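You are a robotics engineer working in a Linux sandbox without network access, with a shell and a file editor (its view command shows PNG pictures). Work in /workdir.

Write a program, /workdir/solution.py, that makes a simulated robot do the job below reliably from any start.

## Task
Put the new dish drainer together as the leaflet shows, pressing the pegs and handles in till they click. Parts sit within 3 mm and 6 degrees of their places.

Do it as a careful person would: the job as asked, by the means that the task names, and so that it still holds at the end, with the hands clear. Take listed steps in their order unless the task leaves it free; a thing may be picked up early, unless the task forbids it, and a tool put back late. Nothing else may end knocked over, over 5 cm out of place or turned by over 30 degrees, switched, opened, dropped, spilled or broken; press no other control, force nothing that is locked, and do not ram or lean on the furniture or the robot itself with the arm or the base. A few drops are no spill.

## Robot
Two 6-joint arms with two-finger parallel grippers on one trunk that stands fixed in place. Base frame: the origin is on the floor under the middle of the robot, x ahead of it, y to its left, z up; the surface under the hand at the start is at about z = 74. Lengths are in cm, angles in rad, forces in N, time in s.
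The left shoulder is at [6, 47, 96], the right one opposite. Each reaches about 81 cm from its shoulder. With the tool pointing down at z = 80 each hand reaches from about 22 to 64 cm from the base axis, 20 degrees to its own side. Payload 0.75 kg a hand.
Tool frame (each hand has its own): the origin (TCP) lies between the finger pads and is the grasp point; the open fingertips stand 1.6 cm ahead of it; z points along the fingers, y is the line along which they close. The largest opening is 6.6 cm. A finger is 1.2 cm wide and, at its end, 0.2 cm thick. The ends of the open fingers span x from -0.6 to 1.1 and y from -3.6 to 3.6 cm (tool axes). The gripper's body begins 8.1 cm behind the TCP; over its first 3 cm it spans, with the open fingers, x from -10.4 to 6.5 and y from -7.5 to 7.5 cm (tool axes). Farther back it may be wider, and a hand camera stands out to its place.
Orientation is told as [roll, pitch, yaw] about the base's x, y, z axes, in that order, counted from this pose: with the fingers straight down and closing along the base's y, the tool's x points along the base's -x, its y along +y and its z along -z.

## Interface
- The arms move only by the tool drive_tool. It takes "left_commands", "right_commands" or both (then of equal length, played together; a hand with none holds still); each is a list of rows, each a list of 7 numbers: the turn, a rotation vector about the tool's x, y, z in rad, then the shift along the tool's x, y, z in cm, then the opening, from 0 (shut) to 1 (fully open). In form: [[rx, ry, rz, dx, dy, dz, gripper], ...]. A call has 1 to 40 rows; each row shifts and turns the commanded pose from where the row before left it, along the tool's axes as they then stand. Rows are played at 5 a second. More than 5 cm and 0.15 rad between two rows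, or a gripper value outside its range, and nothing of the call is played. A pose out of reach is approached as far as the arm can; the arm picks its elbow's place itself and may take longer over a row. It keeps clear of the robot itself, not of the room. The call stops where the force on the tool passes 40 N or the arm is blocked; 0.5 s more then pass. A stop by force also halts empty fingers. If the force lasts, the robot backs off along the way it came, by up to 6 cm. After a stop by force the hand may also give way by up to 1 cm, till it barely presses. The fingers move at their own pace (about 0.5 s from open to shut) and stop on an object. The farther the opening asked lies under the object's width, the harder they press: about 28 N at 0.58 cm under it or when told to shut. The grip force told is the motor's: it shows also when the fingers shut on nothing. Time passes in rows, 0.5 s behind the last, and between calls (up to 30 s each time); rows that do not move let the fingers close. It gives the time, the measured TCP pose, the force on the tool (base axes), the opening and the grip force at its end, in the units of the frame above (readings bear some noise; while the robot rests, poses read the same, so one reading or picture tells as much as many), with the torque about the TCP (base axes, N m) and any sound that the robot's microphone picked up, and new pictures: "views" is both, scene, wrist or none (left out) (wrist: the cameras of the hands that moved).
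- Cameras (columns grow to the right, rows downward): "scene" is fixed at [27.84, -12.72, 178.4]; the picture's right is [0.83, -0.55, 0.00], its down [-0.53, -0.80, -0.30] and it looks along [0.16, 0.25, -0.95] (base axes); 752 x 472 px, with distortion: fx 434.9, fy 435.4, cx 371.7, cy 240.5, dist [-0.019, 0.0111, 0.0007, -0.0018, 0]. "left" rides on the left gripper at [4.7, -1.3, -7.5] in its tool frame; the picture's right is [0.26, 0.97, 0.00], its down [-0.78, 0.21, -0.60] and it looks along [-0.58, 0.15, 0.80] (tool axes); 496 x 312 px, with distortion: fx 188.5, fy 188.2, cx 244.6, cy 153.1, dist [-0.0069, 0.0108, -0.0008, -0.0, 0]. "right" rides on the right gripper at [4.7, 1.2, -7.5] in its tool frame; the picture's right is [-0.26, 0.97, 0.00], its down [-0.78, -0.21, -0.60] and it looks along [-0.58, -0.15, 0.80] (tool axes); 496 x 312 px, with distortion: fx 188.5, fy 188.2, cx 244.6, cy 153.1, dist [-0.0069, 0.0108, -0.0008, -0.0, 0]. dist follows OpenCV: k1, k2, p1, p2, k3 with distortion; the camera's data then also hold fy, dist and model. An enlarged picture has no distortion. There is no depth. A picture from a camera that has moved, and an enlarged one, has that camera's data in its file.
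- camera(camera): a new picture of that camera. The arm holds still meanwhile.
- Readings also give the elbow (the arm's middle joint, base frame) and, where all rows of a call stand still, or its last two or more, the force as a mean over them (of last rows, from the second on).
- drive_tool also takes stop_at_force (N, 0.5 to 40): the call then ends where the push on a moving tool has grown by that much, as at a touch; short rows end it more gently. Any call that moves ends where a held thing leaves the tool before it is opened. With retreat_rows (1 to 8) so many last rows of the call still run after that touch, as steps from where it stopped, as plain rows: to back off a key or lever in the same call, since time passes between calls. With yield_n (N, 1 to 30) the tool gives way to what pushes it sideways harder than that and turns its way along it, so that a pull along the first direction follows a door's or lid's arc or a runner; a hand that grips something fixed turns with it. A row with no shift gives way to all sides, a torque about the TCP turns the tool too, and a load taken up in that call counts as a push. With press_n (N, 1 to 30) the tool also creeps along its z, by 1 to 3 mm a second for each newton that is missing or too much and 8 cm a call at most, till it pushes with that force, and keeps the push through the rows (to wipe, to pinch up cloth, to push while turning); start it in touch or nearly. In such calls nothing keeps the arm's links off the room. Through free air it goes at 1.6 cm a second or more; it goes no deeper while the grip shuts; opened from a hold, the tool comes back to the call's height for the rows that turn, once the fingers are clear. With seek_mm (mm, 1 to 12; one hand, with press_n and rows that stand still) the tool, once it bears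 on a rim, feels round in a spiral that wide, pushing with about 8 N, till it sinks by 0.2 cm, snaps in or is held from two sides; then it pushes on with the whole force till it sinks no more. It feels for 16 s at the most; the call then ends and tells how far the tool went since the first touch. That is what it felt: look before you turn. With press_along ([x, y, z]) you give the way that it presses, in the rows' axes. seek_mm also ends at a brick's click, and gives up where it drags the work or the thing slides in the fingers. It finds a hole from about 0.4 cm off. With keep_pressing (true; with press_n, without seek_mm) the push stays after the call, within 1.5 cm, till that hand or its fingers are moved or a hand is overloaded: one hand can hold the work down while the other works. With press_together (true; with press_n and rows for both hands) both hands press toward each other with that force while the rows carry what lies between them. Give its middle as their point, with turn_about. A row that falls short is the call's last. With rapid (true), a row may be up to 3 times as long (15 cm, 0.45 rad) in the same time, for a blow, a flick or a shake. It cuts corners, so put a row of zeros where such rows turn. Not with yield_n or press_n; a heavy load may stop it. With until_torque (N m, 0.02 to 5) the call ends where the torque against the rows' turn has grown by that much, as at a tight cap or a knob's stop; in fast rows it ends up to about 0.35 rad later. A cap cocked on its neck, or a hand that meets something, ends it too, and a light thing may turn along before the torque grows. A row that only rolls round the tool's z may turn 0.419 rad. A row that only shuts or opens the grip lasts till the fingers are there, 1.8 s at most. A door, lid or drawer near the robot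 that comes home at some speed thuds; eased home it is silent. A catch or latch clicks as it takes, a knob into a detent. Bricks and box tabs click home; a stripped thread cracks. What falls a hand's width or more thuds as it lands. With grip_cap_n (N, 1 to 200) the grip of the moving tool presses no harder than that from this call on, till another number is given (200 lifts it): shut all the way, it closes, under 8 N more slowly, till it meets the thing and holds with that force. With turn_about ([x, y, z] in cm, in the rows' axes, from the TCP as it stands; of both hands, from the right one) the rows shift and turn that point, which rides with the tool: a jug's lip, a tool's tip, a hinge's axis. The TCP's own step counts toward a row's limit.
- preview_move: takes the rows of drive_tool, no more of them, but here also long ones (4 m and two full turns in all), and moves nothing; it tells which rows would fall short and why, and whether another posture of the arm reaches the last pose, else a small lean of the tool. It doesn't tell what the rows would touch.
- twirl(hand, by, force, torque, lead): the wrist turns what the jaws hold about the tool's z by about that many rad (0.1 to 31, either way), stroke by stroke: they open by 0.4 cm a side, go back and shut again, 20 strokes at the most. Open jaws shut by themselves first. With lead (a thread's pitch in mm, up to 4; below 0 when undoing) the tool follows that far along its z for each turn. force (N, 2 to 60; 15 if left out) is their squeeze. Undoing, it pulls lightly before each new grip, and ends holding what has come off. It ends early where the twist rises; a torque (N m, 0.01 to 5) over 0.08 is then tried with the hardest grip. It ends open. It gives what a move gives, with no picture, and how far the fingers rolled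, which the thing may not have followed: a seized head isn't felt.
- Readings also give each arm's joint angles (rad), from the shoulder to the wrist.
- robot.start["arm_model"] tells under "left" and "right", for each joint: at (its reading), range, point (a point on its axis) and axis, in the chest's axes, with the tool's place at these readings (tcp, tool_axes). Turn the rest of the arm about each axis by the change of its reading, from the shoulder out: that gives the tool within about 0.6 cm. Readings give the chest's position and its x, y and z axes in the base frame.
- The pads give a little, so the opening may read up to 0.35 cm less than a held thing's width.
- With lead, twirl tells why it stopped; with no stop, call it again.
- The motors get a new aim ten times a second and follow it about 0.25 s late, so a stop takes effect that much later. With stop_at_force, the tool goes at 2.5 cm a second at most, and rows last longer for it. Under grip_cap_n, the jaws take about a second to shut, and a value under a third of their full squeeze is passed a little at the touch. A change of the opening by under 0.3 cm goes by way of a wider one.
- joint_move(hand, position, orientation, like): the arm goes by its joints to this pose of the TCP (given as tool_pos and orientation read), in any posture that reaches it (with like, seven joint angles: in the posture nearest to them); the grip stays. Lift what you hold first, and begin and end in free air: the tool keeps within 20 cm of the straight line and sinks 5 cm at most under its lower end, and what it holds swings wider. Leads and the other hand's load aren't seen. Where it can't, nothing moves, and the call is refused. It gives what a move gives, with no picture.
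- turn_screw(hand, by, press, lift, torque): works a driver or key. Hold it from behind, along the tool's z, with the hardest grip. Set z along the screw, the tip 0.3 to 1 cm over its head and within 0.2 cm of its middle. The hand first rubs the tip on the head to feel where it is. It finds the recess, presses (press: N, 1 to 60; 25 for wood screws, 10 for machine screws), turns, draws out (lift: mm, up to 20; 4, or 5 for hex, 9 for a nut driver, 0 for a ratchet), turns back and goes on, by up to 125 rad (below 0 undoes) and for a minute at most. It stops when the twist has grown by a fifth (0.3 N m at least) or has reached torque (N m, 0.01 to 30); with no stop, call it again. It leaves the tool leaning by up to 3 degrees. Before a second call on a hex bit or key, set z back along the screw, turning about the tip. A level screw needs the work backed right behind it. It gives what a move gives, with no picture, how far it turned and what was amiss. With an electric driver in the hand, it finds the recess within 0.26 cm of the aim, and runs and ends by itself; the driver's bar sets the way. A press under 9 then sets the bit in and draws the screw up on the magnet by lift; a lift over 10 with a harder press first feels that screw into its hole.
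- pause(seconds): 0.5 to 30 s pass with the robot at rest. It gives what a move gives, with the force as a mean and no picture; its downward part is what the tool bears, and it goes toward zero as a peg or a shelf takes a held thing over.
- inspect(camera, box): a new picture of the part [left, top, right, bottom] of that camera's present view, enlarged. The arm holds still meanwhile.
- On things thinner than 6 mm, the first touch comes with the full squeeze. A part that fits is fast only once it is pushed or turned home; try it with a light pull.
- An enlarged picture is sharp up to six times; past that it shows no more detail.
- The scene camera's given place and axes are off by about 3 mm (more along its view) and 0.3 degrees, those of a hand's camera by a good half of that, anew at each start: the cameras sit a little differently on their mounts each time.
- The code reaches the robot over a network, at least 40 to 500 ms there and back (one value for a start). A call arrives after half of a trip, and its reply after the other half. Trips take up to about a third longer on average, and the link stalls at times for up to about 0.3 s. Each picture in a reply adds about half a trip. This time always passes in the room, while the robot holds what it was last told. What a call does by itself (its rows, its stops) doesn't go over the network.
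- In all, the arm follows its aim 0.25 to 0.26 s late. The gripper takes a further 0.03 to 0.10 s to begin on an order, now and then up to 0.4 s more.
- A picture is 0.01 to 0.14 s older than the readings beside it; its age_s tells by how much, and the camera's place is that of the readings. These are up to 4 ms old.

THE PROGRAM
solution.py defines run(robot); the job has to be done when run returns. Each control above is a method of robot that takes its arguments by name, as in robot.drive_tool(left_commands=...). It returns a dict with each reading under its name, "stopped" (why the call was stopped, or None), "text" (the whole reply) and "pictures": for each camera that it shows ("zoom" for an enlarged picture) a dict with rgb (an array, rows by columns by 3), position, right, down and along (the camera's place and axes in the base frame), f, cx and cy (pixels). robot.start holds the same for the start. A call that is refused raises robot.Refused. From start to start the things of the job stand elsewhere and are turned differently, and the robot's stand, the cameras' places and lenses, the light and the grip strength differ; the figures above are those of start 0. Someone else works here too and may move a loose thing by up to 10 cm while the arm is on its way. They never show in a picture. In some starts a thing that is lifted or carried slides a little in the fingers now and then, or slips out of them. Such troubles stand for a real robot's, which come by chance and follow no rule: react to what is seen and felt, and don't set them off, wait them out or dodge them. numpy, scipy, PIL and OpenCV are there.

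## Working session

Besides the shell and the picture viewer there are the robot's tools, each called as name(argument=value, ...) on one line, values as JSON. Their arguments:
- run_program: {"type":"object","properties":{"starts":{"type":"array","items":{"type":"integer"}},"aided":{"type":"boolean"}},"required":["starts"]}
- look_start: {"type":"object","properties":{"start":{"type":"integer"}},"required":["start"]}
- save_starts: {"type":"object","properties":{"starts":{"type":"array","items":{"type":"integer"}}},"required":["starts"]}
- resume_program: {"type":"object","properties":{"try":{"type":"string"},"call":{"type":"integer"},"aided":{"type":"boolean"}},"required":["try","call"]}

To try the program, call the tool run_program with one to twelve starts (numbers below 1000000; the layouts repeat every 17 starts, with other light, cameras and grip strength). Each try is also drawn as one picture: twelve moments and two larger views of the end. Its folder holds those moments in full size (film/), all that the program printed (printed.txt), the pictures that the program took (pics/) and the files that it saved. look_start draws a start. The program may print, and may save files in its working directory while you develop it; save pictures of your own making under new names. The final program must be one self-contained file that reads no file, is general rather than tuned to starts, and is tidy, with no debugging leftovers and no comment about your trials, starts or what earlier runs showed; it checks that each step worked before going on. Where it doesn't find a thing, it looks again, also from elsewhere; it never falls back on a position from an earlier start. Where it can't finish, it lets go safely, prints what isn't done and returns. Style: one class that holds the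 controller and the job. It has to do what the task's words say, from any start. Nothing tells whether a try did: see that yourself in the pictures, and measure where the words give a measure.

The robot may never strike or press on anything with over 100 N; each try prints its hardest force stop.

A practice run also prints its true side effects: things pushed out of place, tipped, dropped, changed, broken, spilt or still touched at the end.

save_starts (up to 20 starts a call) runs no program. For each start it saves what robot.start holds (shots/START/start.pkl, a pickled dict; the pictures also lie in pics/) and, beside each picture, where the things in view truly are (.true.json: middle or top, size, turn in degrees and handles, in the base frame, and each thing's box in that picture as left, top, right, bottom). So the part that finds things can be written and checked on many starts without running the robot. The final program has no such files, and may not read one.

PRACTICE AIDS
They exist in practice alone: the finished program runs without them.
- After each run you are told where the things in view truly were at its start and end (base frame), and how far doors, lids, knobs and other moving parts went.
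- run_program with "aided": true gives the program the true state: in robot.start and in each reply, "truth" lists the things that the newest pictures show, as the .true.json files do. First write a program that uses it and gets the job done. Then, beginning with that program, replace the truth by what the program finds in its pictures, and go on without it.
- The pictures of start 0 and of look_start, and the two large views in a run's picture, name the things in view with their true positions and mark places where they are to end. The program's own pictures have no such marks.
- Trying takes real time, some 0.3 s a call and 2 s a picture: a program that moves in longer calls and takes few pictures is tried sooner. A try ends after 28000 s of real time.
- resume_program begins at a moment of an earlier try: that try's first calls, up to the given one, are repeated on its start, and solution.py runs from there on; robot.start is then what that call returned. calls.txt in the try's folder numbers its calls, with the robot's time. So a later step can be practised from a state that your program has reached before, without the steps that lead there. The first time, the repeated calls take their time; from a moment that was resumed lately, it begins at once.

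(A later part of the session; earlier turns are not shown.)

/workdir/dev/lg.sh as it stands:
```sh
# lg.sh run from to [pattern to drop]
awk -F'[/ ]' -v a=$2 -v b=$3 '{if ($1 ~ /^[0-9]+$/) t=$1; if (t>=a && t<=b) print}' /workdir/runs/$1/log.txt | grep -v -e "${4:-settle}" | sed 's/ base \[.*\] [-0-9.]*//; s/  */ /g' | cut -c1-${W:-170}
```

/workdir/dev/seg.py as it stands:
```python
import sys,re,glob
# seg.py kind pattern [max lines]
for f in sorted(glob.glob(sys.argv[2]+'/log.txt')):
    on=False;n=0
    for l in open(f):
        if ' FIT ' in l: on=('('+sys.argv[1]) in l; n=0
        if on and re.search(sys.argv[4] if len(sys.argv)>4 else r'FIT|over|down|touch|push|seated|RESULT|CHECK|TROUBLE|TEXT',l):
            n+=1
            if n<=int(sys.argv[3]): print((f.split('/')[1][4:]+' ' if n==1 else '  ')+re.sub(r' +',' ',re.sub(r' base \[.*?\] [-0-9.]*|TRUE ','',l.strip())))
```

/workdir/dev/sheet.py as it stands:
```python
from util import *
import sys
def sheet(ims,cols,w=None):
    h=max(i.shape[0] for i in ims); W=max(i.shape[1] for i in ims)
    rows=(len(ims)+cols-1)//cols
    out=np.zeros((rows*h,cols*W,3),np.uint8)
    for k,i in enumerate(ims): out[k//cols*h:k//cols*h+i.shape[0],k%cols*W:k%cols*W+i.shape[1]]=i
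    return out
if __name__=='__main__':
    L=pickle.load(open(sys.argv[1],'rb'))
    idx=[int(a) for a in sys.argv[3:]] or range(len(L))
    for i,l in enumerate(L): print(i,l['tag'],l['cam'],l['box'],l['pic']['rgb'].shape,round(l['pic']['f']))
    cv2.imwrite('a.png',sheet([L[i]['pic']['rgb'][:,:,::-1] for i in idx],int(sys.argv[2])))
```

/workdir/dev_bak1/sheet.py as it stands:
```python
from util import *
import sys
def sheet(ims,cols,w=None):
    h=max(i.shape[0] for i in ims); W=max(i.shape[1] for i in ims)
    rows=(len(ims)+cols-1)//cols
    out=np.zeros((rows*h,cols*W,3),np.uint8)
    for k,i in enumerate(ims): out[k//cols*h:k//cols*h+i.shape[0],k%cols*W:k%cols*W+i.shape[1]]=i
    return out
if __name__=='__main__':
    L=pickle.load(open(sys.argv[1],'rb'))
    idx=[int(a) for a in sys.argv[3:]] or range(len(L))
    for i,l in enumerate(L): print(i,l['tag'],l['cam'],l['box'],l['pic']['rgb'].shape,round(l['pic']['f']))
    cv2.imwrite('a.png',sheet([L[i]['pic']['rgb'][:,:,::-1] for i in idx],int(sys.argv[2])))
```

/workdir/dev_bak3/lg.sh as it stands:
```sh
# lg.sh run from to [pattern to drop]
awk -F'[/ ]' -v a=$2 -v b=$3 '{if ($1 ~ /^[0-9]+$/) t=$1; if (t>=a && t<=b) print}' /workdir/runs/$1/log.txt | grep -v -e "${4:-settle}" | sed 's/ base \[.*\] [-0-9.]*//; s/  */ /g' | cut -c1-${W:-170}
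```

```bash
cd /workdir; python dev/seg.py handle 'runs/017*' 30 | cut -c1-150 | head -230
```

```text
start35 521/227 FIT (handle 15.20 0 1.57) right 0.58 0.23
  563/244 over 0 [-0.05 -0.01 1.75 | -0.2 0.2 0.4] d [-0.19 0.08] z 2.1 yaw 0 tilt 1
  566/245 down [0.05 0.15 0.89 | 0.2 -0.0 -0.1] d [-0.03 0.24] z 1.2 yaw -1 tilt 1
  568/246 touch [0. 0.] [-0.13 -0.17 0.67 | -0.3 0.4 0.2] d [-0.16 -0.01] z 1.0 yaw -1 tilt 1
  570/247 push 6 [-0.10 -0.29 0.10 | -0.6 0.6 -0.1] d [-0.16 -0.01] z 0.5 yaw -1 tilt 1
  TEXT heard: snap
  573/248 push 9 [-0.18 -0.30 -0.32 | -0.5 0.6 -0.2] d [ 0.11 -0.01] z 0.0 yaw 0 tilt 1
  574/249 RESULT handle 0
  579/252 CHECK handle 0.81 [-0.04 0.00 -0.13 | 1.0 -0.2 -0.3] d [ 0.11 -0.01] z 0.0 yaw 0 tilt 0 #65
start35 633/269 FIT (handle -15.20 0 1.57) right 1.06 0.50
  675/284 over 0 [0.02 -0.02 1.84 | 0.1 -0.1 0.1] d [ 0.1 -0.06] z 2.0 yaw 0 tilt 1
  677/285 down [-0.08 0.05 0.66 | 0.1 0.2 0.1] d [0.04 0.01] z 0.8 yaw 0 tilt 1
  679/286 touch [0. 0.] [-0.33 -0.02 0.08 | -0.0 0.7 -0.1] d [-0.11 0.02] z 0.2 yaw 0 tilt 2
  TEXT heard: snap
  681/287 push 6 [-0.14 0.15 -0.17 | 0.4 0.5 -0.3] d [-0.04 -0.06] z 0.0 yaw 0 tilt 0
  683/288 RESULT handle 0
  687/291 CHECK handle 0.80 [-0.03 0.02 -0.04 | -0.0 -0.9 0.1] d [-0.04 -0.06] z 0.0 yaw 0 tilt 0 #74
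start37 615/263 FIT (handle -15.20 0 1.57) right 0.42 0.36
  650/279 over 0 [-0.19 -0.19 1.39 | -0.1 0.2 0.1] d [-0.09 -0.21] z 1.6 yaw -0 tilt 2
  652/280 down [0.11 0.04 1.04 | 0.1 -0.2 -0.0] d [ 0.15 -0.01] z 1.2 yaw -0 tilt 1
  654/281 touch [0. 0.] [-0.22 0.00 0.77 | 0.1 0.6 -0.0] d [-0.13 -0.07] z 0.9 yaw -0 tilt 2
  656/282 touch [0. 0.] [-0.24 -0.08 0.49 | 0.0 0.6 -0.1] d [-0.13 -0.07] z 0.8 yaw -0 tilt 1
  TEXT heard: snap
  658/283 push 6 [-0.37 -0.18 -0.17 | -0.2 0.7 -0.0] d [-0.04 -0.13] z 0.0 yaw -0 tilt 1
  660/284 RESULT handle 0
  664/287 CHECK handle 0.77 [-0.02 0.01 -0.06 | -0.0 -0.3 0.1] d [-0.08 0.01] z 0.0 yaw -0 tilt 0 #70
start37 664/287 FIT (handle 15.20 0 1.57) right 0.25 0.12
  695/301 over 0 [-0.04 0.11 1.87 | -0.1 0.4 0.2] d [0.35 0.06] z 1.9 yaw 1 tilt 2
  697/302 down [0.42 0.02 1.14 | 0.2 -0.6 0.1] d [ 0.74 -0.06] z 1.2 yaw 1 tilt 1
  699/303 touch [0. 0.] [0.09 -0.03 0.98 | -0.1 -0.0 0.2] d [ 0.52 -0.05] z 1.0 yaw 1 tilt 3
  701/304 touch [0. 0.] [0.02 -0.03 0.80 | -0.0 0.1 0.1] d [0.57 0.04] z 0.9 yaw -0 tilt 5
  703/305 touch [0. 0.] [-0.20 -0.01 0.47 | -0.0 0.6 0.1] d [0.57 0.04] z 0.8 yaw -0 tilt 9
  705/306 push 6 [-0.03 0.00 0.40 | -0.2 0.1 0.1] d [0.63 0.12] z 0.6 yaw -0 tilt 10
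  706/307 push 9 [0.00 -0.01 0.40 | -0.2 -0.0 0.1] d [0.63 0.12] z 0.6 yaw -0 tilt 10
  708/308 push 12 [-0.00 -0.04 0.40 | -0.2 -0.0 0.2] d [0.71 0.07] z 0.6 yaw -0 tilt 10
  710/309 push 15 [0.00 -0.11 0.32 | -0.3 0.0 0.1] d [ 0.66 -0.01] z 0.6 yaw -0 tilt 10
  712/310 push 18 [0.01 -0.14 -0.07 | -0.5 0.1 0.1] d [ 0.66 -0.01] z 0.6 yaw -0 tilt 10
  713/312 seated [-0.05 -0.00 0.95 | -0.1 2.2 0.1] d [ 0.66 -0.01] z 0.8 yaw -0 tilt 10
  718/313 touch [0. 0.22] [0.34 0.06 0.97 | 0.1 -0.4 -0.3] d [0.8 0.02] z 0.6 yaw -0 tilt 10
  720/314 touch [ 0. -0.22] [-0.09 0.05 0.95 | 0.0 -0.2 0.1] d [0.44 0. ] z 0.6 yaw -0 tilt 10
  722/315 touch [ 0.2 -0.13] [-0.00 0.02 0.94 | 0.0 0.2 0.3] d [ 0.26 -0.05] z 0.6 yaw -1 tilt 10
  724/316 touch [0.23 0.11] [0.30 0.05 0.98 | -0.1 0.1 0.0] d [0.53 0.01] z 0.6 yaw -1 tilt 10
  726/317 touch [0.04 0.27] [0.27 0.06 0.98 | -0.1 -0.1 -0.2] d [0.53 0.01] z 0.6 yaw -1 tilt 10
  728/318 touch [-0.22 0.19] [-0.09 0.06 0.99 | -0.2 -0.2 -0.2] d [ 0.17 -0. ] z 0.6 yaw -1 tilt 10
  731/319 touch [-0.3 -0.09] [-0.17 0.08 0.96 | -0.1 -0.3 -0.2] d [0.09 0.05] z 0.6 yaw -1 tilt 10
  733/320 touch [-0.09 -0.31] [-0.40 0.01 0.93 | 0.0 0.2 0.3] d [-0.19 -0.01] z 0.6 yaw -1 tilt 9
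  735/321 touch [ 0.23 -0.26] [0.05 -0.05 0.94 | -0.1 0.1 0.5] d [ 0.26 -0.05] z 0.6 yaw 0 tilt 9
  738/322 touch [0.36 0.05] [0.28 -0.03 0.95 | 0.0 0.2 0.1] d [0.45 0.06] z 0.6 yaw -1 tilt 10
  740/323 touch [0.16 0.35] [0.36 0.01 0.94 | -0.2 -0.4 -0.1] d [0.45 0.06] z 0.6 yaw -1 tilt 10
  742/324 touch [-0.22 0.34] [-0.12 0.01 0.94 | -0.2 -0.2 -0.2] d [0. 0.11] z 0.6 yaw -1 tilt 10
  744/325 touch [-0.42 -0. ] [-0.44 -0.01 0.93 | -0.2 -0.1 -0.1] d [-0.27 0.04] z 0.6 yaw -1 tilt 9
  746/326 touch [-0.23 -0.37] [-0.35 -0.05 0.87 | 0.0 0.2 0.3] d [-0.33 -0.04] z 0.5 yaw -1 tilt 8
  749/327 touch [ 0.19 -0.41] [-0.05 -0.10 0.88 | 0.0 0.4 0.5] d [-0.19 -0.01] z 0.5 yaw 0 tilt 8
  751/328 touch [ 0.47 -0.06] [0.36 -0.11 0.83 | -0.1 0.2 0.6] d [-0.23 -0.03] z 0.5 yaw -1 tilt 8
  753/329 touch [0.32 0.37] [0.41 -0.10 0.83 | -0.2 0.1 0.6] d [-0.29 -0.11] z 0.5 yaw -1 tilt 8
  762/334 over 1 [-0.06 -0.01 1.70 | -0.1 0.1 0.3] d [ 0.49 -0.02] z 1.3 yaw 0 tilt 9
start40 542/254 FIT (handle 15.20 0 1.57) right 0.25 0.12
  567/267 over 0 [0.04 -0.11 1.72 | 0.1 0.1 -0.2] d [ 0.12 -0.26] z 2.0 yaw -1 tilt 3
  569/268 down [0.03 -0.09 0.91 | -0.3 -0.0 0.1] d [ 0.02 -0.24] z 1.2 yaw 0 tilt 4
  570/269 touch [0. 0.] [-0.02 0.04 0.90 | 0.0 -0.0 0.1] d [ 0.04 -0.14] z 1.2 yaw 0 tilt 4
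  572/270 touch [0. 0.22] [-0.03 0.07 0.86 | -0.3 -0.0 -0.0] d [ 0.04 -0.14] z 1.2 yaw 0 tilt 5
  574/271 touch [ 0. -0.22] [-0.01 0.12 0.84 | 0.0 -0.2 0.1] d [ 0.04 -0.14] z 1.1 yaw 0 tilt 5
  577/272 touch [ 0.2 -0.13] [0.02 -0.03 0.87 | 0.0 -0.1 0.4] d [ 0.12 -0.26] z 1.2 yaw 0 tilt 5
  579/273 touch [0.23 0.11] [0.10 0.06 0.84 | -0.3 0.1 0.4] d [ 0.14 -0.16] z 1.2 yaw 0 tilt 6
  580/274 touch [0.04 0.27] [0.14 0.12 0.85 | -0.2 0.1 -0.0] d [ 0.14 -0.16] z 1.2 yaw 0 tilt 6
  582/275 touch [-0.22 0.19] [0.11 0.19 0.83 | 0.1 -0.2 -0.2] d [ 0.14 -0.16] z 1.1 yaw -1 tilt 7
  585/276 touch [-0.3 -0.09] [-0.25 -0.07 0.86 | 0.1 -0.2 -0.1] d [-0.21 -0.4 ] z 1.2 yaw 0 tilt 7
  587/277 touch [-0.09 -0.31] [-0.24 -0.17 0.87 | -0.1 -0.2 0.0] d [-0.21 -0.4 ] z 1.2 yaw 0 tilt 6
  589/278 touch [ 0.23 -0.26] [-0.18 -0.04 0.83 | -0.1 0.1 0.5] d [-0.1 -0.32] z 1.2 yaw 0 tilt 7
  592/279 touch [0.36 0.05] [0.11 0.18 0.78 | -0.3 0.2 0.6] d [ 0.14 -0.16] z 1.1 yaw 0 tilt 9
  594/280 push 6 [0.12 0.26 0.76 | -0.2 -0.0 0.5] d [ 0.14 -0.16] z 1.1 yaw 0 tilt 9
  596/281 push 9 [0.11 0.32 0.73 | -0.1 -0.2 0.4] d [0.17 0.04] z 1.1 yaw 0 tilt 10
  598/282 push 12 [0.04 0.55 0.67 | -0.2 -0.2 0.6] d [0.09 0.16] z 1.1 yaw 0 tilt 12
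  600/283 push 15 [-0.06 0.59 0.62 | -0.2 -0.3 0.8] d [-0.03 0.07] z 1.1 yaw 1 tilt 13
  603/284 push 18 [-0.15 0.69 0.58 | -0.2 -0.2 0.8] d [-0.11 0.19] z 1.1 yaw 1 tilt 15
  604/286 seated [-0.09 0.52 0.69 | -2.0 -0.6 1.3] d [-0.11 0.19] z 1.1 yaw 1 tilt 15
  608/287 touch [0.16 0.35] [-0.03 0.55 0.69 | -0.1 -0.1 0.9] d [-0.03 0.07] z 1.1 yaw 0 tilt 13
  610/288 touch [-0.22 0.34] [-0.07 0.48 0.71 | -0.0 -0.3 0.3] d [-0.03 0.07] z 1.1 yaw 0 tilt 13
  613/289 touch [-0.42 -0. ] [-0.19 0.15 0.77 | 0.1 -0.4 0.4] d [-0.19 -0.3 ] z 1.2 yaw 0 tilt 11
  616/290 touch [-0.23 -0.37] [-0.25 -0.36 0.83 | -0.1 -0.2 0.3] d [-0.23 -0.5 ] z 1.2 yaw 0 tilt 7
  618/291 touch [ 0.19 -0.41] [-0.12 -0.17 0.73 | -0.1 0.1 0.7] d [-0.11 -0.42] z 1.2 yaw 0 tilt 8
  621/292 touch [ 0.47 -0.06] [0.14 0.31 0.66 | -0.0 0.2 0.9] d [ 0.15 -0.06] z 1.1 yaw 0 tilt 11
  623/293 touch [0.32 0.37] [0.12 0.47 0.60 | -0.4 0.1 0.6] d [0.17 0.04] z 1.1 yaw 0 tilt 13
  629/297 over 1 [0.07 0.01 1.64 | -0.4 -0.1 0.3] d [ 0.22 -0.27] z 1.8 yaw 0 tilt 10
  631/298 down [0.06 0.19 1.06 | 0.4 -0.1 -0.1] d [ 0.14 -0.16] z 1.2 yaw 0 tilt 10
  633/299 touch [0. 0.] [-0.03 0.16 1.03 | 0.1 -0.1 -0.1] d [ 0.02 -0.24] z 1.2 yaw 0 tilt 10
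start42 571/240 FIT (handle 15.20 0 1.57) right 0.42 0.23
  615/259 over 0 [0.13 0.02 1.79 | -0.1 -0.2 0.1] d [0.43 0.01] z 1.9 yaw 0 tilt 1
  618/260 down [-0.04 0.18 1.01 | 0.2 0.0 0.1] d [0.23 0.1 ] z 1.1 yaw 0 tilt 1
  620/261 touch [0. 0.] [-0.29 -0.14 0.70 | -0.4 0.4 0.1] d [ 0.03 -0.11] z 0.8 yaw 0 tilt 0
  622/262 touch [0. 0.] [-0.29 -0.24 0.30 | -0.4 0.5 0.1] d [ 0.03 -0.01] z 0.4 yaw 0 tilt 1
  TEXT heard: snap
  624/263 push 6 [-0.29 -0.11 -0.06 | -0.4 0.5 0.2] d [ 0.03 -0.01] z 0.0 yaw 0 tilt 0
  626/264 RESULT handle 0
  630/267 CHECK handle 0.82 [-0.04 -0.01 -0.21 | 0.9 -0.1 -0.5] d [ 0.03 -0.01] z 0.0 yaw 0 tilt 0 #65
start42 684/284 FIT (handle -15.20 0 1.57) right 1.27 0.51
  736/300 over 0 [-0.30 0.17 1.25 | -0.0 0.3 0.1] d [-0.11 0.06] z 1.3 yaw 0 tilt 1
  738/301 down [0.05 0.09 1.16 | -0.0 -0.3 -0.1] d [ 0.23 -0.05] z 1.3 yaw 0 tilt 1
  740/302 touch [0. 0.] [-0.34 0.03 0.80 | -0.0 0.7 0.4] d [-0.08 -0.04] z 0.9 yaw 1 tilt 2
  742/303 touch [0. 0.] [-0.30 0.04 0.37 | -0.1 0.7 0.5] d [-0.08 -0.04] z 0.5 yaw 1 tilt 2
  TEXT heard: snap
  745/304 push 6 [-0.51 0.09 -0.12 | -0.1 0.9 0.5] d [0.16 0.06] z 0.0 yaw 0 tilt 0
  746/305 RESULT handle 0
  751/308 CHECK handle 0.90 [-0.06 0.01 0.02 | 0.1 -2.1 0.5] d [0.06 0.03] z 0.0 yaw 0 tilt 0 #74
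start44 515/255 FIT (handle 15.20 0 1.57) right 0.25 0.12
  541/268 over 0 [-0.06 0.09 1.88 | 0.3 -0.0 0.2] d [0.04 0.1 ] z 2.1 yaw 0 tilt 3
  543/269 down [0.13 -0.06 0.94 | -0.3 -0.1 -0.0] d [ 0.23 -0.11] z 1.2 yaw 0 tilt 4
  544/270 touch [0. 0.] [0.13 -0.08 0.91 | -0.2 -0.1 -0.0] d [ 0.23 -0.11] z 1.2 yaw 0 tilt 4
  546/271 touch [0. 0.22] [-0.15 0.24 0.65 | -0.2 -0.0 -0.1] d [-0.06 0.2 ] z 0.9 yaw 0 tilt 4
  548/272 push 6 [-0.30 -0.07 -0.08 | -0.8 0.6 -0.0] d [-0.06 0.1 ] z 0.2 yaw 0 tilt 2
  TEXT heard: snap
  550/273 push 9 [-0.16 -0.15 -0.27 | -0.7 0.3 -0.2] d [ 0.03 -0. ] z 0.0 yaw 0 tilt 0
  552/274 RESULT handle 0
  556/277 CHECK handle 0.75 [-0.08 -0.11 1.14 | -1.2 1.1 -0.2] d [ 0.03 -0. ] z 0.0 yaw 0 tilt 0 #67
start44 601/294 FIT (handle -15.20 0 1.57) right 0.42 0.36
  642/309 over 0 [-0.06 -0.04 1.55 | -0.1 0.2 0.1] d [ 0.05 -0.01] z 1.6 yaw 0 tilt 3
  643/310 down [0.06 -0.01 1.06 | 0.2 -0.5 0.3] d [ 0.12 -0.09] z 1.1 yaw 0 tilt 2
  645/311 touch [0. 0.] [-0.22 -0.03 0.44 | -0.2 0.2 0.2] d [ 0.05 -0.01] z 0.5 yaw 0 tilt 3
  TEXT heard: snap
  647/312 push 6 [-0.42 -0.00 -0.16 | -0.2 0.8 0.0] d [ 0.05 -0.01] z 0.0 yaw 0 tilt 0
  648/313 RESULT handle 0
  652/316 CHECK handle 0.77 [0.00 0.02 -0.03 | -0.2 -0.8 -0.4] d [-0.09 -0. ] z 0.0 yaw 0 tilt 0 #76
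start45 570/248 FIT (handle -15.20 0 1.57) right 0.40 0.36
  603/263 over 0 [0.02 -0.10 1.47 | 0.0 0.1 -0.2] d [ 0.16 -0.22] z 1.6 yaw -1 tilt 3
  605/264 down [-0.06 0.11 0.79 | -0.0 0.1 0.1] d [ 0.2 -0. ] z 0.9 yaw -1 tilt 3
  607/265 touch [0. 0.] [-0.12 0.03 0.56 | -0.0 0.1 0.0] d [0.12 0.06] z 0.8 yaw -1 tilt 3
  TEXT heard: snap
  608/266 push 6 [-0.53 -0.00 -0.15 | -0.1 1.2 0.2] d [ 0.06 -0.02] z 0.0 yaw -1 tilt 0
  610/267 RESULT handle 0
  614/270 CHECK handle 0.76 [-0.00 0.02 -0.05 | -0.0 -0.6 -0.4] d [ 0.06 -0.02] z 0.0 yaw -1 tilt 0 #70
start45 614/270 FIT (handle 15.20 0 1.57) right 0.34 0.12
  650/286 over 0 [0.02 -0.10 1.62 | -0.0 0.1 -0.1] d [ 0.1 -0.1] z 1.8 yaw 0 tilt 1
  652/287 down [0.10 -0.08 1.05 | -0.1 -0.2 -0.3] d [ 0.24 -0.09] z 1.1 yaw 0 tilt 0
  654/288 touch [0. 0.] [-0.29 0.01 0.53 | 0.1 0.6 -0.0] d [-0.06 0.02] z 0.6 yaw 0 tilt 1
  TEXT heard: snap
  656/289 push 6 [-0.28 0.01 -0.05 | -0.2 0.5 -0.0] d [-0.06 0.02] z 0.0 yaw 0 tilt 0
  657/290 RESULT handle 0
  662/293 CHECK handle 0.85 [-0.02 0.02 0.29 | 1.0 -1.7 -0.0] d [-0.06 0.02] z 0.0 yaw 0 tilt 0 #76
start46 514/224 FIT (handle 15.20 0 1.57) right 0.25 0.12
  543/237 over 0 [-0.06 0.03 1.77 | -0.1 -0.1 0.4] d [0.11 0.07] z 2.0 yaw 0 tilt 1
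  545/238 down [0.07 0.09 0.91 | 0.0 -0.2 -0.2] d [0.21 0.17] z 1.1 yaw -1 tilt 1
  547/239 touch [0. 0.] [-0.10 -0.08 0.80 | -0.2 0.0 0.3] d [ 0.1 -0.03] z 1.0 yaw 0 tilt 1
  549/240 touch [0. 0.] [-0.12 -0.05 0.66 | -0.2 -0.1 0.2] d [ 0. -0.02] z 0.9 yaw 0 tilt 1
  551/241 push 6 [-0.26 -0.21 0.09 | -0.6 0.4 0.3] d [-0.1 -0.02] z 0.3 yaw 0 tilt 0
  TEXT heard: snap
  553/242 push 9 [-0.18 -0.18 -0.19 | -0.5 0.2 0.2] d [ 0. -0.02] z 0.0 yaw 0 tilt 0
  555/243 RESULT handle 0
  560/246 CHECK handle 0.77 [-0.08 -0.11 0.77 | -0.9 0.6 -0.2] d [ 0. -0.02] z 0.0 yaw 0 tilt 0 #65
  TEXT heard: pop
  TEXT stops so far: 1, the hardest at 41 N / stopped in row 2 (left hand): the force on the tool passed its limit at 41 N (the readings are from afte
  626/271 TROUBLE the left arm was stopped: stopped in row 2 (left hand): the force on the tool passed its limit at 41 N (the readings are from after 
  TEXT stops so far: 1, the hardest at 41 N
  TEXT stops so far: 1, the hardest at 41 N
  TEXT stops so far: 1, the hardest at 41 N
  653/276 TROUBLE no place for the base brings its seats within reach
  TEXT stops so far: 1, the hardest at 41 N
  TEXT stops so far: 1, the hardest at 41 N
  700/280 TROUBLE no place for the base brings its seats within reach
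  TEXT stops so far: 1, the hardest at 41 N
  TEXT stops so far: 1, the hardest at 41 N
  739/284 TROUBLE no place for the base brings its seats within reach
  TEXT stops so far: 1, the hardest at 41 N
  TEXT stops so far: 1, the hardest at 41 N
  783/288 TROUBLE no place for the base brings its seats within reach
  TEXT stops so far: 1, the hardest at 41 N
  TEXT stops so far: 1, the hardest at 41 N
  824/292 TROUBLE no place for the base brings its seats within reach
  TEXT stops so far: 1, the hardest at 41 N
start48 477/233 FIT (handle 15.20 0 1.57) right 0.25 0.12
  510/248 over 0 [-0.02 0.00 1.59 | 0.1 -0.2 0.1] d [0.19 0.09] z 1.8 yaw 3 tilt 2
  512/249 down [0.01 0.04 1.00 | 0.2 -0.1 0.0] d [0.19 0.09] z 1.2 yaw 3 tilt 2
  513/250 touch [0. 0.] [0.00 0.01 0.96 | 0.1 -0.1 0.0] d [0.19 0.09] z 1.2 yaw 3 tilt 3
  515/251 touch [0. 0.22] [-0.20 0.11 0.78 | -0.6 0.4 -0.1] d [0.09 0.08] z 1.0 yaw 2 tilt 2
  517/252 touch [0. 0.22] [-0.25 0.15 0.70 | -0.2 0.2 -0.4] d [0.09 0.08] z 1.0 yaw 2 tilt 2
  519/253 push 6 [-0.49 0.10 0.45 | -0.7 0.4 -0.2] d [-0.11 0.07] z 0.8 yaw 1 tilt 4
  521/254 push 9 [-0.32 -0.04 -0.12 | -0.9 0.5 -0.5] d [-0.1 -0.03] z 0.2 yaw 1 tilt 3
  TEXT heard: snap
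  524/255 push 12 [-0.07 0.02 -0.28 | -0.2 0.2 -0.9] d [ 0.1 -0.02] z 0.0 yaw 1 tilt 0
  525/256 RESULT handle 0
  529/259 CHECK handle 0.67 [-0.06 -0.03 0.04 | 0.2 -0.4 0.5] d [ 0.1 -0.02] z 0.0 yaw 1 tilt 0 #69
start48 574/276 FIT (handle -15.20 0 1.57) right 0.59 0.36
  615/293 over 0 [-0.15 -0.16 1.73 | 0.1 0.1 -0.4] d [ 0.21 -0.28] z 1.9 yaw -1 tilt 1
  617/294 down [0.24 0.04 1.28 | -0.2 -0.5 0.2] d [ 0.63 -0.01] z 1.5 yaw 0 tilt 1
  619/295 touch [0. 0.] [-0.39 -0.04 0.80 | -0.1 0.7 -0.1] d [ 0.04 -0.03] z 1.0 yaw 0 tilt 2
  621/296 touch [0. 0.] [-0.28 -0.02 0.51 | 0.1 0.5 0.1] d [ 0.1 -0.11] z 0.8 yaw 0 tilt 1
  TEXT heard: snap
  623/297 push 6 [-0.45 -0.05 -0.20 | -0.4 0.9 0.1] d [ 0.04 -0.03] z 0.0 yaw 0 tilt 0
  TEXT heard: pop
  624/298 RESULT handle 0
  629/301 CHECK handle 0.78 [-0.03 0.02 -0.03 | -0.3 -1.3 1.0] d [ 0.04 -0.03] z 0.0 yaw 0 tilt 0 #78
start49 480/213 FIT (handle 15.20 0 1.57) right 0.25 0.12
  516/226 over 0 [-0.02 0.02 1.76 | 0.0 0.0 0.0] d [-0.03 -0.09] z 1.9 yaw 1 tilt 1
  518/227 down [-0.02 0.05 0.76 | 0.1 0.0 -0.1] d [-0.03 -0.09] z 0.9 yaw 1 tilt 1
  520/228 touch [0. 0.] [0.01 0.11 0.56 | 0.1 0.0 -0.2] d [0.07 0.01] z 0.8 yaw 0 tilt 1
  522/229 push 6 [0.13 0.31 -0.00 | 0.5 -0.2 -0.3] d [0.07 0.11] z 0.1 yaw 0 tilt 1
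  TEXT heard: snap
  524/230 push 9 [0.08 0.22 -0.36 | 0.4 -0.2 -0.3] d [-0.03 0.01] z 0.0 yaw 0 tilt 0
  526/231 RESULT handle 0
  530/234 CHECK handle 0.96 [-0.03 -0.00 -0.03 | -0.2 -1.4 0.3] d [-0.03 0.01] z 0.0 yaw 0 tilt 0 #65
start49 584/252 FIT (handle -15.20 0 1.57) right 0.40 0.36
  629/268 over 0 [-0.04 0.04 1.63 | 0.0 0.1 0.1] d [ 0. -0.] z 1.9 yaw -1 tilt 2
  631/269 down [-0.03 -0.08 0.87 | -0.1 0.0 0.1] d [ 0.06 -0.08] z 1.1 yaw 0 tilt 1
  633/270 touch [0. 0.] [-0.11 -0.02 0.64 | 0.1 0.2 -0.1] d [ 0.06 -0.08] z 0.9 yaw -1 tilt 2
  635/271 push 6 [-0.52 -0.12 -0.19 | -0.1 1.1 -0.0] d [-0.08 -0.06] z 0.1 yaw 0 tilt 2
  TEXT heard: snap
  637/272 push 9 [-0.11 0.10 -0.27 | 0.2 0.2 -0.1] d [ 0. -0.] z 0.0 yaw -1 tilt 0
  639/273 RESULT handle 0
  643/276 CHECK handle 0.75 [-0.04 0.01 -0.04 | -0.3 -0.7 0.3] d [ 0. -0.] z 0.0 yaw 0 tilt 0 #74
start50 465/220 FIT (handle 15.20 0 1.57) right 0.25 0.12
  490/233 over 0 [0.09 0.01 1.67 | -0.0 -0.1 0.2] d [0.11 0.07] z 2.0 yaw 0 tilt 1
  492/234 down [-0.05 -0.04 0.64 | -0.2 0.1 -0.2] d [ 0. -0.02] z 1.0 yaw 0 tilt 1
  494/235 touch [0. 0.] [-0.14 -0.14 0.42 | -0.3 0.2 -0.1] d [-0.1 -0.12] z 0.8 yaw 0 tilt 2
  496/236 push 6 [-0.22 -0.28 -0.22 | -0.6 0.4 -0.2] d [-0.1 -0.12] z 0.2 yaw 0 tilt 3
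  TEXT heard: snap
  498/237 push 9 [-0.09 0.00 -0.33 | -0.3 0.3 -0.1] d [ 0. -0.02] z 0.0 yaw 0 tilt 0
  499/238 RESULT handle 0
  504/241 CHECK handle 0.76 [-0.02 -0.08 0.14 | -0.8 -1.8 -0.8] d [ 0. -0.02] z 0.0 yaw 0 tilt 0 #65
start50 549/256 FIT (handle -15.20 0 1.57) right 0.39 0.23
  598/273 over 0 [0.09 0.12 2.05 | -0.1 -0.2 -0.0] d [0.09 0.05] z 2.8 yaw -1 tilt 4
  600/274 down [0.04 0.11 1.30 | -0.1 -0.1 0.1] d [0.09 0.05] z 2.1 yaw -1 tilt 4
  602/275 touch [0. 0.] [-0.31 0.22 1.06 | 0.4 0.6 0.1] d [-0.23 0.04] z 1.8 yaw -1 tilt 5
  604/276 touch [0. 0.] [-0.17 0.21 0.76 | 0.4 0.3 0.1] d [-0.04 0.11] z 1.6 yaw -1 tilt 5
  606/277 touch [0. 0.] [-0.44 -0.01 0.26 | 0.1 1.0 -0.1] d [-0.29 -0.09] z 1.1 yaw -1 tilt 5
  608/278 push 6 [-0.36 0.01 0.11 | 0.3 0.7 -0.2] d [-0.29 -0.09] z 0.9 yaw -1 tilt 6
  610/279 push 9 [-0.21 0.14 -0.21 | 0.4 0.3 -0.2] d [-0.32 0.01] z 0.6 yaw -1 tilt 10
  612/280 push 12 [-0.11 0.16 -0.24 | 0.4 0.3 -0.2] d [-0.19 -0.05] z 0.6 yaw -1 tilt 10
  614/281 push 15 [-0.11 0.17 -0.25 | 0.5 0.3 -0.2] d [-0.19 -0.05] z 0.6 yaw -1 tilt 10
  617/282 push 18 [-0.10 0.19 -0.27 | 0.5 0.4 -0.3] d [-0.19 -0.05] z 0.6 yaw -1 tilt 10
  618/284 seated [-0.68 0.43 0.84 | 3.4 4.3 -0.2] d [-0.19 -0.05] z 0.8 yaw -1 tilt 10
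  627/289 over 1 [0.23 -0.05 2.02 | 0.1 -0.2 -0.2] d [ 0.58 -0.41] z 2.0 yaw -2 tilt 5
```

```bash
cd /workdir; python dev/seg.py peg 'runs/017_start4[0489]' 14 | cut -c1-150 | head -150; for d in runs/017*; do tail -1 $d/log.txt | cut -c1-200; done
```

```text
start44 652/316 FIT (peg 10.80 -7.20 0) right 0.08 0.00
  689/333 over 0 [0.09 -0.08 1.68 | -0.1 -0.1 0.1] d [ 0.08 -0.23] z 1.9 yaw 1 tilt 1
  691/334 down [-0.03 0.07 1.05 | 0.1 0.1 0.0] d [-0.03 -0.15] z 1.3 yaw 1 tilt 1
  692/335 touch [0. 0.] [0.04 0.04 0.71 | 0.0 0.1 -0.2] d [-0.03 -0.15] z 1.0 yaw 0 tilt 1
  694/336 touch [0. 0.] [0.08 0.05 0.53 | -0.0 -0.0 -0.1] d [-0.05 -0.05] z 0.8 yaw 0 tilt 1
  696/337 push 6 [0.21 0.01 0.29 | -0.0 -0.0 -0.1] d [ 0.05 -0.04] z 0.5 yaw -1 tilt 2
  TEXT heard: snap
  698/338 push 9 [0.38 0.02 -0.18 | -0.4 -0.4 -0.1] d [ 0.15 -0.02] z 0.1 yaw -2 tilt 2
  699/339 RESULT peg 0
  703/342 CHECK peg 0.77 [-0.07 0.02 0.31 | 0.4 2.0 -0.0] d [ 0.15 -0.02] z 0.1 yaw -2 tilt 2 #82
start44 703/342 FIT (peg 3.60 -7.20 0) right 0.00 0.00
  736/356 over 0 [0.01 -0.06 1.60 | -0.1 0.1 0.3] d [ 0.05 -0.12] z 1.7 yaw 0 tilt 1
  738/357 down [-0.17 0.09 0.85 | 0.0 -0.1 -0.4] d [-0.06 -0.04] z 1.0 yaw -1 tilt 1
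  740/358 touch [0. 0.] [-0.12 0.08 0.78 | 0.0 -0.1 -0.2] d [-0.06 -0.04] z 0.9 yaw -1 tilt 1
  742/359 push 6 [-0.03 0.15 0.48 | 0.1 -0.2 -0.1] d [0.02 0.07] z 0.6 yaw 0 tilt 0
  TEXT heard: snap
  744/360 push 9 [0.14 0.26 -0.08 | 0.3 -0.4 -0.0] d [0.02 0.07] z 0.1 yaw 0 tilt 1
  745/361 RESULT peg 0
  749/364 CHECK peg 0.78 [-0.04 0.03 -0.06 | -0.5 2.6 -0.0] d [0.12 0.09] z 0.1 yaw 1 tilt 2 #88
start44 749/364 FIT (peg -3.60 -7.20 0) right 0.01 0.00
  788/380 over 0 [-0.10 -0.03 1.81 | -0.1 0.1 0.3] d [0.01 0. ] z 2.0 yaw 1 tilt 1
  790/381 down [-0.10 0.03 0.84 | 0.0 0.2 0.2] d [-0.08 -0.02] z 1.0 yaw 0 tilt 0
  792/382 touch [0. 0.] [-0.01 0.17 0.52 | 0.2 0.0 -0.1] d [-0. 0.1] z 0.7 yaw 0 tilt 1
  794/383 push 6 [0.01 0.10 0.24 | 0.0 -0.2 -0.2] d [-0. 0.1] z 0.5 yaw 0 tilt 1
  TEXT heard: snap
  796/384 push 9 [0.04 0.10 -0.14 | 0.1 -0.2 0.2] d [-0. 0.1] z 0.1 yaw 0 tilt 1
  797/385 RESULT peg 0
  801/388 CHECK peg 0.82 [-0.03 0.01 -0.00 | -0.2 1.2 -0.0] d [-0. 0.1] z 0.1 yaw 0 tilt 1 #94
start44 801/388 FIT (peg -10.80 -7.20 0) right 0.03 0.00
  831/401 over 0 [-0.06 -0.06 1.55 | -0.2 0.2 0.0] d [-0.07 0.03] z 1.8 yaw 0 tilt 1
  833/402 down [0.09 -0.03 0.91 | 0.1 0.0 0.3] d [ 0.12 -0.04] z 1.1 yaw 0 tilt 1
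  834/403 touch [0. 0.] [0.12 -0.04 0.69 | 0.0 -0.2 -0.2] d [ 0.03 -0.01] z 0.9 yaw -1 tilt 0
  836/404 push 6 [0.19 -0.09 0.38 | -0.1 -0.3 -0.2] d [ 0.12 -0.04] z 0.6 yaw -1 tilt 1
  TEXT heard: snap
  838/405 push 9 [0.26 -0.10 -0.16 | -0.4 -0.3 -0.4] d [ 0.12 -0.04] z 0.1 yaw -1 tilt 1
  839/406 RESULT peg 0
  843/409 CHECK peg 0.73 [-0.04 -0.04 0.03 | 0.3 1.6 0.0] d [ 0.12 -0.04] z 0.1 yaw -1 tilt 1 #100
start48 629/301 FIT (peg -10.80 -7.20 0) right 0.12 0.20
  661/317 over 0 [-0.06 0.01 1.65 | 0.1 0.0 -0.1] d [-0.1 0.08] z 1.8 yaw -1 tilt 1
  663/318 down [0.02 -0.06 0.88 | -0.0 0.1 -0.1] d [0.04 0.05] z 1.1 yaw 0 tilt 0
  664/319 touch [0. 0.] [0.00 -0.07 0.71 | -0.1 0.0 0.0] d [-0.05 -0.01] z 0.9 yaw 0 tilt 1
  666/320 touch [0. 0.] [-0.01 -0.07 0.67 | -0.1 0.0 0.0] d [-0.05 -0.01] z 0.9 yaw 0 tilt 1
  668/321 push 6 [-0.16 -0.07 0.49 | -0.1 0.2 0.1] d [-0.19 0.02] z 0.7 yaw 1 tilt 2
  669/322 push 9 [-0.22 -0.06 0.13 | -0.1 0.5 0.0] d [-0.19 0.02] z 0.3 yaw 1 tilt 2
  TEXT heard: snap
  671/323 push 12 [-0.28 -0.06 -0.17 | -0.4 0.4 -0.1] d [-0.19 0.02] z 0.1 yaw 1 tilt 3
  673/324 RESULT peg 0
  676/327 CHECK peg 0.76 [0.02 0.02 -0.13 | -0.4 -1.4 0.0] d [-0.19 0.02] z 0.1 yaw 1 tilt 2 #84
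start48 676/327 FIT (peg -3.60 -7.20 0) right 0.12 0.20
  706/342 over 0 [-0.05 0.05 1.61 | -0.3 0.1 0.2] d [-0.16 0.21] z 1.7 yaw 0 tilt 2
  708/343 down [0.22 -0.29 1.27 | -0.2 -0.4 -0.3] d [ 0.06 -0.13] z 1.4 yaw -1 tilt 3
  710/344 touch [0. 0.] [-0.20 -0.07 1.08 | -0.0 0.4 -0.0] d [-0.33 0.1 ] z 1.2 yaw 0 tilt 2
  712/345 touch [0. 0.] [-0.15 -0.08 1.01 | -0.0 0.3 -0.0] d [-0.27 0.01] z 1.2 yaw 0 tilt 2
  713/346 push 6 [-0.26 -0.16 0.68 | -0.0 0.7 -0.0] d [-0.27 0.01] z 0.8 yaw -1 tilt 3
  715/347 push 9 [-0.31 -0.15 0.41 | -0.0 0.7 -0.1] d [-0.36 -0.04] z 0.6 yaw -1 tilt 4
  TEXT heard: snap
  717/348 push 12 [-0.43 -0.15 -0.07 | -0.0 0.8 -0.1] d [-0.41 0.04] z 0.1 yaw -1 tilt 5
  718/349 RESULT peg 0
  722/352 CHECK peg 0.75 [0.00 0.04 0.00 | 0.0 -4.3 0.0] d [-0.36 -0.04] z 0.1 yaw -1 tilt 5 #90
start48 722/352 FIT (peg 3.60 -7.20 0) right 0.13 0.20
  753/368 over 0 [0.14 -0.14 1.77 | -0.1 -0.2 0.1] d [ 0.25 -0.2 ] z 1.7 yaw 0 tilt 0
  755/369 down [0.17 -0.16 1.28 | -0.0 -0.2 0.1] d [ 0.25 -0.2 ] z 1.3 yaw -1 tilt 1
  757/370 touch [0. 0.] [-0.10 -0.02 1.03 | -0.1 0.2 0.2] d [0.08 0.05] z 1.0 yaw 0 tilt 1
  759/371 touch [0. 0.] [-0.17 -0.02 0.76 | -0.0 0.3 -0.1] d [0.08 0.05] z 0.7 yaw 0 tilt 0
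  760/372 touch [0. 0.] [-0.16 -0.03 0.71 | -0.2 0.4 0.1] d [0.08 0.05] z 0.7 yaw 0 tilt 0
  762/373 push 6 [-0.11 -0.04 0.55 | -0.1 0.2 0.3] d [0.08 0.05] z 0.5 yaw 0 tilt 1
  TEXT heard: snap
  764/374 push 9 [-0.25 -0.01 0.12 | -0.0 0.6 0.1] d [ 0. -0.] z 0.1 yaw 0 tilt 0
  765/375 RESULT peg 0
  769/378 CHECK peg 0.67 [-0.01 0.06 -0.07 | 0.1 0.7 0.0] d [ 0. -0.] z 0.1 yaw 0 tilt 0 #96
start48 769/378 FIT (peg 10.80 -7.20 0) right 0.30 0.20
  795/392 over 0 [-0.02 0.06 1.45 | -0.2 0.3 0.3] d [ 0.07 -0.01] z 1.6 yaw 0 tilt 1
  797/393 down [0.20 0.09 1.04 | 0.0 -0.5 -0.3] d [0.2 0.03] z 1.2 yaw -1 tilt 2
  799/394 touch [0. 0.] [-0.18 0.01 0.83 | -0.1 0.3 -0.3] d [-0.07 -0.05] z 1.0 yaw 0 tilt 2
  801/395 touch [0. 0.] [-0.36 0.01 0.42 | -0.2 0.6 -0.2] d [-0.2 -0.1] z 0.6 yaw 0 tilt 3
  803/396 push 6 [-0.06 0.04 0.38 | -0.0 0.1 0.0] d [-0.07 -0.05] z 0.6 yaw 0 tilt 1
  TEXT heard: snap
  804/397 push 9 [-0.30 0.02 -0.09 | -0.4 0.6 0.0] d [-0.16 -0.01] z 0.1 yaw 1 tilt 3
  805/398 RESULT peg 0
  809/401 CHECK peg 0.66 [-0.01 0.00 0.03 | 1.1 -2.0 0.0] d [-0.2 -0.1] z 0.1 yaw 1 tilt 2 #102
start49 643/276 FIT (peg -10.80 -7.20 0) right 0.00 0.00
  675/290 over 0 [0.04 -0.02 1.67 | 0.0 0.0 -0.3] d [-0.08 -0.09] z 1.9 yaw 0 tilt 1
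  677/291 down [0.03 0.06 0.84 | 0.0 -0.1 0.1] d [-0.13 0.04] z 1.0 yaw 0 tilt 1
  679/292 touch [0. 0.] [0.03 0.03 0.73 | 0.1 0.0 -0.1] d [-0.13 0.04] z 0.9 yaw 0 tilt 1
  681/293 touch [0. 0.] [0.04 0.02 0.49 | 0.0 -0.0 -0.0] d [-0.13 0.04] z 0.7 yaw 0 tilt 1
  683/294 push 6 [0.03 0.03 0.38 | 0.0 0.1 -0.1] d [-0.04 -0.01] z 0.6 yaw 0 tilt 1
  684/295 push 9 [0.06 -0.01 0.04 | -0.1 0.1 -0.0] d [-0.04 -0.01] z 0.3 yaw 0 tilt 1
  TEXT heard: snap
  686/296 push 12 [0.06 -0.03 -0.17 | -0.2 0.1 -0.2] d [-0.04 -0.01] z 0.1 yaw 0 tilt 1
  688/297 RESULT peg 0
  692/300 CHECK peg 0.72 [-0.02 -0.03 -0.02 | -0.1 0.1 0.0] d [-0.04 -0.01] z 0.1 yaw 0 tilt 1 #80
start49 692/300 FIT (peg -3.60 -7.20 0) right 0.00 0.00
  721/313 over 0 [-0.00 -0.07 1.64 | -0.1 -0.1 -0.3] d [-0.11 -0. ] z 1.8 yaw 0 tilt 1
  723/314 down [-0.08 0.02 0.93 | -0.1 0.2 0.0] d [-0.16 0.08] z 1.1 yaw 0 tilt 1
  724/315 touch [0. 0.] [-0.05 -0.06 0.79 | -0.2 0.1 0.2] d [-0.11 -0. ] z 0.9 yaw 0 tilt 1
  726/316 touch [0. 0.] [-0.04 -0.07 0.67 | -0.2 0.1 0.2] d [-0.11 -0. ] z 0.8 yaw 0 tilt 1
  728/317 push 6 [-0.02 -0.13 0.48 | -0.2 0.1 0.2] d [-0.11 -0. ] z 0.6 yaw 0 tilt 1
  730/318 push 9 [-0.03 -0.07 0.28 | -0.2 0.1 0.2] d [-0.11 -0. ] z 0.5 yaw 0 tilt 1
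  TEXT heard: snap
  732/319 push 12 [-0.01 -0.20 -0.11 | -0.5 0.1 0.2] d [-0.11 -0. ] z 0.1 yaw 0 tilt 2
  734/320 RESULT peg 0
  738/323 CHECK peg 0.74 [-0.06 -0.01 0.23 | 0.4 -1.2 0.0] d [-0.11 -0. ] z 0.1 yaw 0 tilt 2 #86
start49 738/323 FIT (peg 3.60 -7.20 0) right 0.00 0.00
  767/336 over 0 [0.00 -0.04 1.64 | -0.2 0.2 0.0] d [-0.05 -0.15] z 1.8 yaw -1 tilt 1
  769/337 down [-0.01 0.03 0.92 | 0.2 0.0 -0.1] d [-0.1 -0.02] z 1.1 yaw -1 tilt 1
  771/338 touch [0. 0.] [0.08 -0.12 0.80 | -0.2 -0.2 0.3] d [-0.14 -0.11] z 0.9 yaw -1 tilt 1
  773/339 touch [0. 0.] [0.07 -0.10 0.73 | -0.2 -0.2 -0.1] d [-0.14 -0.11] z 0.9 yaw -1 tilt 1
  775/340 push 6 [0.10 -0.11 0.47 | -0.2 0.1 0.3] d [-0.14 -0.11] z 0.6 yaw -1 tilt 1
  TEXT heard: snap
  777/341 push 9 [0.10 -0.12 0.05 | -0.4 -0.1 -0.1] d [-0.14 -0.11] z 0.2 yaw -1 tilt 1
  778/342 RESULT peg 0
  782/345 CHECK peg 0.81 [-0.01 -0.00 0.03 | 1.0 0.1 0.0] d [-0.14 -0.11] z 0.2 yaw -1 tilt 1 #92
start49 782/345 FIT (peg 10.80 -7.20 0) right 0.04 0.00
  815/359 over 0 [0.07 0.06 1.63 | 0.2 0.0 -0.1] d [-0.09 -0.23] z 1.9 yaw 0 tilt 2
  817/360 down [0.03 0.08 0.73 | 0.0 -0.0 -0.0] d [-0.09 -0.23] z 1.0 yaw 0 tilt 1
  819/361 touch [0. 0.] [0.06 0.08 0.61 | 0.1 0.0 0.1] d [-0.09 -0.23] z 0.8 yaw 0 tilt 1
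  821/362 push 6 [0.07 0.08 0.32 | 0.1 0.0 -0.2] d [-0.09 -0.23] z 0.5 yaw -1 tilt 1
  TEXT heard: snap
  822/363 push 9 [0.12 0.05 -0.13 | -0.1 -0.0 -0.1] d [ 0.01 -0.23] z 0.1 yaw -1 tilt 1
  824/364 RESULT peg 0
  829/367 CHECK peg 0.83 [-0.03 0.03 0.26 | 0.6 -0.6 -0.0] d [ 0.01 -0.23] z 0.1 yaw -1 tilt 1 #98
906/390 END 14 VERDICT [('peg', np.float64(0.36), 0.1, 5)] 
861/386 END 9 VERDICT [('handle', np.float64(30.37), 0.05, 0), ('peg', np.float64(32.03), -0.0, 0), ('peg', np.float64(25.44), -0.0, 0), ('peg', np.float64(19.3), -0.0, 0), ('peg', np.float64(14.19), 
106/56 END 0 VERDICT [('tall', np.float64(17.68), 0.05, 0), ('tall', np.float64(20.09), 0.05, 0), ('tall', np.float64(22.61), 0.05, 0), ('low', np.float64(21.0), 0.05, 0), ('low', np.float64(23.86), 0
833/399 END 8 VERDICT [('handle', np.float64(56.18), -0.05, 0), ('handle', np.float64(26.61), -0.05, 0), ('peg', np.float64(33.04), -0.0, 0), ('peg', np.float64(25.86), -0.0, 0), ('peg', np.float64(18
11/20 END 0 VERDICT [('tall', np.float64(11.93), 0.05, 0), ('tall', np.float64(14.83), 0.05, 0), ('tall', np.float64(17.73), 0.05, 0), ('low', np.float64(25.84), 0.05, 0), ('low', np.float64(28.34), 0
981/412 END 14 VERDICT ok 
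852/410 END 14 VERDICT ok 
850/384 END 14 VERDICT ok 
848/293 END 9 VERDICT [('cup', np.float64(0.93), 1.15, 19), ('handle', np.float64(30.38), 0.25, 0), ('peg', np.float64(49.99), -0.0, 0), ('peg', np.float64(43.05), -0.0, 0), ('peg', np.float64(36.21),
816/402 END 14 VERDICT ok 
838/368 END 14 VERDICT ok 
996/453 END 9 VERDICT [('handle', np.float64(30.37), 0.05, 0), ('peg', np.float64(19.6), -0.0, 0), ('peg', np.float64(16.23), -0.0, 0), ('peg', np.float64(15.69), -0.0, 0), ('peg', np.float64(18.24), 
```

```bash
cd /workdir; W=150 sh dev/lg.sh 017_start37 664 716 | cut -c1-150; cat dev/vs.py
```

```text
664/287 hand base 0.72 [0.57 -0.07 0.17 | -0.4 -0.0 3.7] #69
664/287 CHECK handle 0.77 [-0.02 0.01 -0.06 | -0.0 -0.3 0.1] TRUE d [-0.08 0.01] z 0.0 yaw -0 tilt 0 #70
664/287 FIT (handle 15.20 0 1.57) right 0.25 0.12 
670/289 hand peg_tray 0.70 [0.34 0.20 0.01 | 0.3 -0.7 3.7] #71
673/291 hand peg_tray 0.65 [0.33 0.24 -0.01 | 0.2 -0.6 3.6] #72
673/291 part 0.85 [0.00 -0.01 0.00 | -0.1 -0.1 0.0] 
679/294 grip 0.87 21.00 
686/297 held 0.67 [0.07 0.09 -0.01 | -0.5 0.2 -0.3] 0.75 [0.18 0.11 -0.23 | -0.3 -1.6 -0.3] 
686/297 hand base 0.74 [0.51 0.16 -0.00 | 0.4 -1.0 3.6] #73
690/299 held 0.65 [0.08 0.07 -0.01 | -0.1 0.3 -0.0] 0.70 [0.14 0.08 -0.15 | 0.0 -1.0 -0.3] 
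690/299 hand base 0.71 [0.48 0.11 -0.08 | 0.8 -1.3 3.5] #74
695/301 over 0 [-0.04 0.11 1.87 | -0.1 0.4 0.2] TRUE d [0.35 0.06] z 1.9 yaw 1 tilt 2 
697/302 down [0.42 0.02 1.14 | 0.2 -0.6 0.1] TRUE d [ 0.74 -0.06] z 1.2 yaw 1 tilt 1 
699/303 touch [0. 0.] [0.09 -0.03 0.98 | -0.1 -0.0 0.2] TRUE d [ 0.52 -0.05] z 1.0 yaw 1 tilt 3 
701/304 touch [0. 0.] [0.02 -0.03 0.80 | -0.0 0.1 0.1] TRUE d [0.57 0.04] z 0.9 yaw -0 tilt 5 
703/305 touch [0. 0.] [-0.20 -0.01 0.47 | -0.0 0.6 0.1] TRUE d [0.57 0.04] z 0.8 yaw -0 tilt 9 
705/306 push 6 [-0.03 0.00 0.40 | -0.2 0.1 0.1] TRUE d [0.63 0.12] z 0.6 yaw -0 tilt 10 
706/307 push 9 [0.00 -0.01 0.40 | -0.2 -0.0 0.1] TRUE d [0.63 0.12] z 0.6 yaw -0 tilt 10 
708/308 push 12 [-0.00 -0.04 0.40 | -0.2 -0.0 0.2] TRUE d [0.71 0.07] z 0.6 yaw -0 tilt 10 
710/309 push 15 [0.00 -0.11 0.32 | -0.3 0.0 0.1] TRUE d [ 0.66 -0.01] z 0.6 yaw -0 tilt 10 
712/310 push 18 [0.01 -0.14 -0.07 | -0.5 0.1 0.1] TRUE d [ 0.66 -0.01] z 0.6 yaw -0 tilt 10 
713/312 held 0.60 [-0.01 0.19 -0.00 | -1.4 0.0 -0.5] 0.71 [0.16 0.24 -0.97 | -0.5 2.5 0.3] 
713/312 hand base 0.72 [0.51 0.15 -0.06 | 0.8 -1.4 3.6] #75
713/312 seated [-0.05 -0.00 0.95 | -0.1 2.2 0.1] TRUE d [ 0.66 -0.01] z 0.8 yaw -0 tilt 10 
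from sheet import *
d=sys.argv[1]; cols=int(sys.argv[2]); sc=float(sys.argv[3])
ims=[cv2.resize(cv2.imread(f'{d}/v{int(a):03d}.jpg'),None,fx=sc,fy=sc,interpolation=cv2.INTER_AREA) for a in sys.argv[4:]]
cv2.imwrite('/workdir/a.png',sheet(ims,cols))
```

```bash
cd /workdir; python dev/vs.py runs/017_start37 2 0.65 71 72 74 75; python -c "
import cv2; print(cv2.imread('a.png').shape)"
```

```text
(812, 1290, 3)
```

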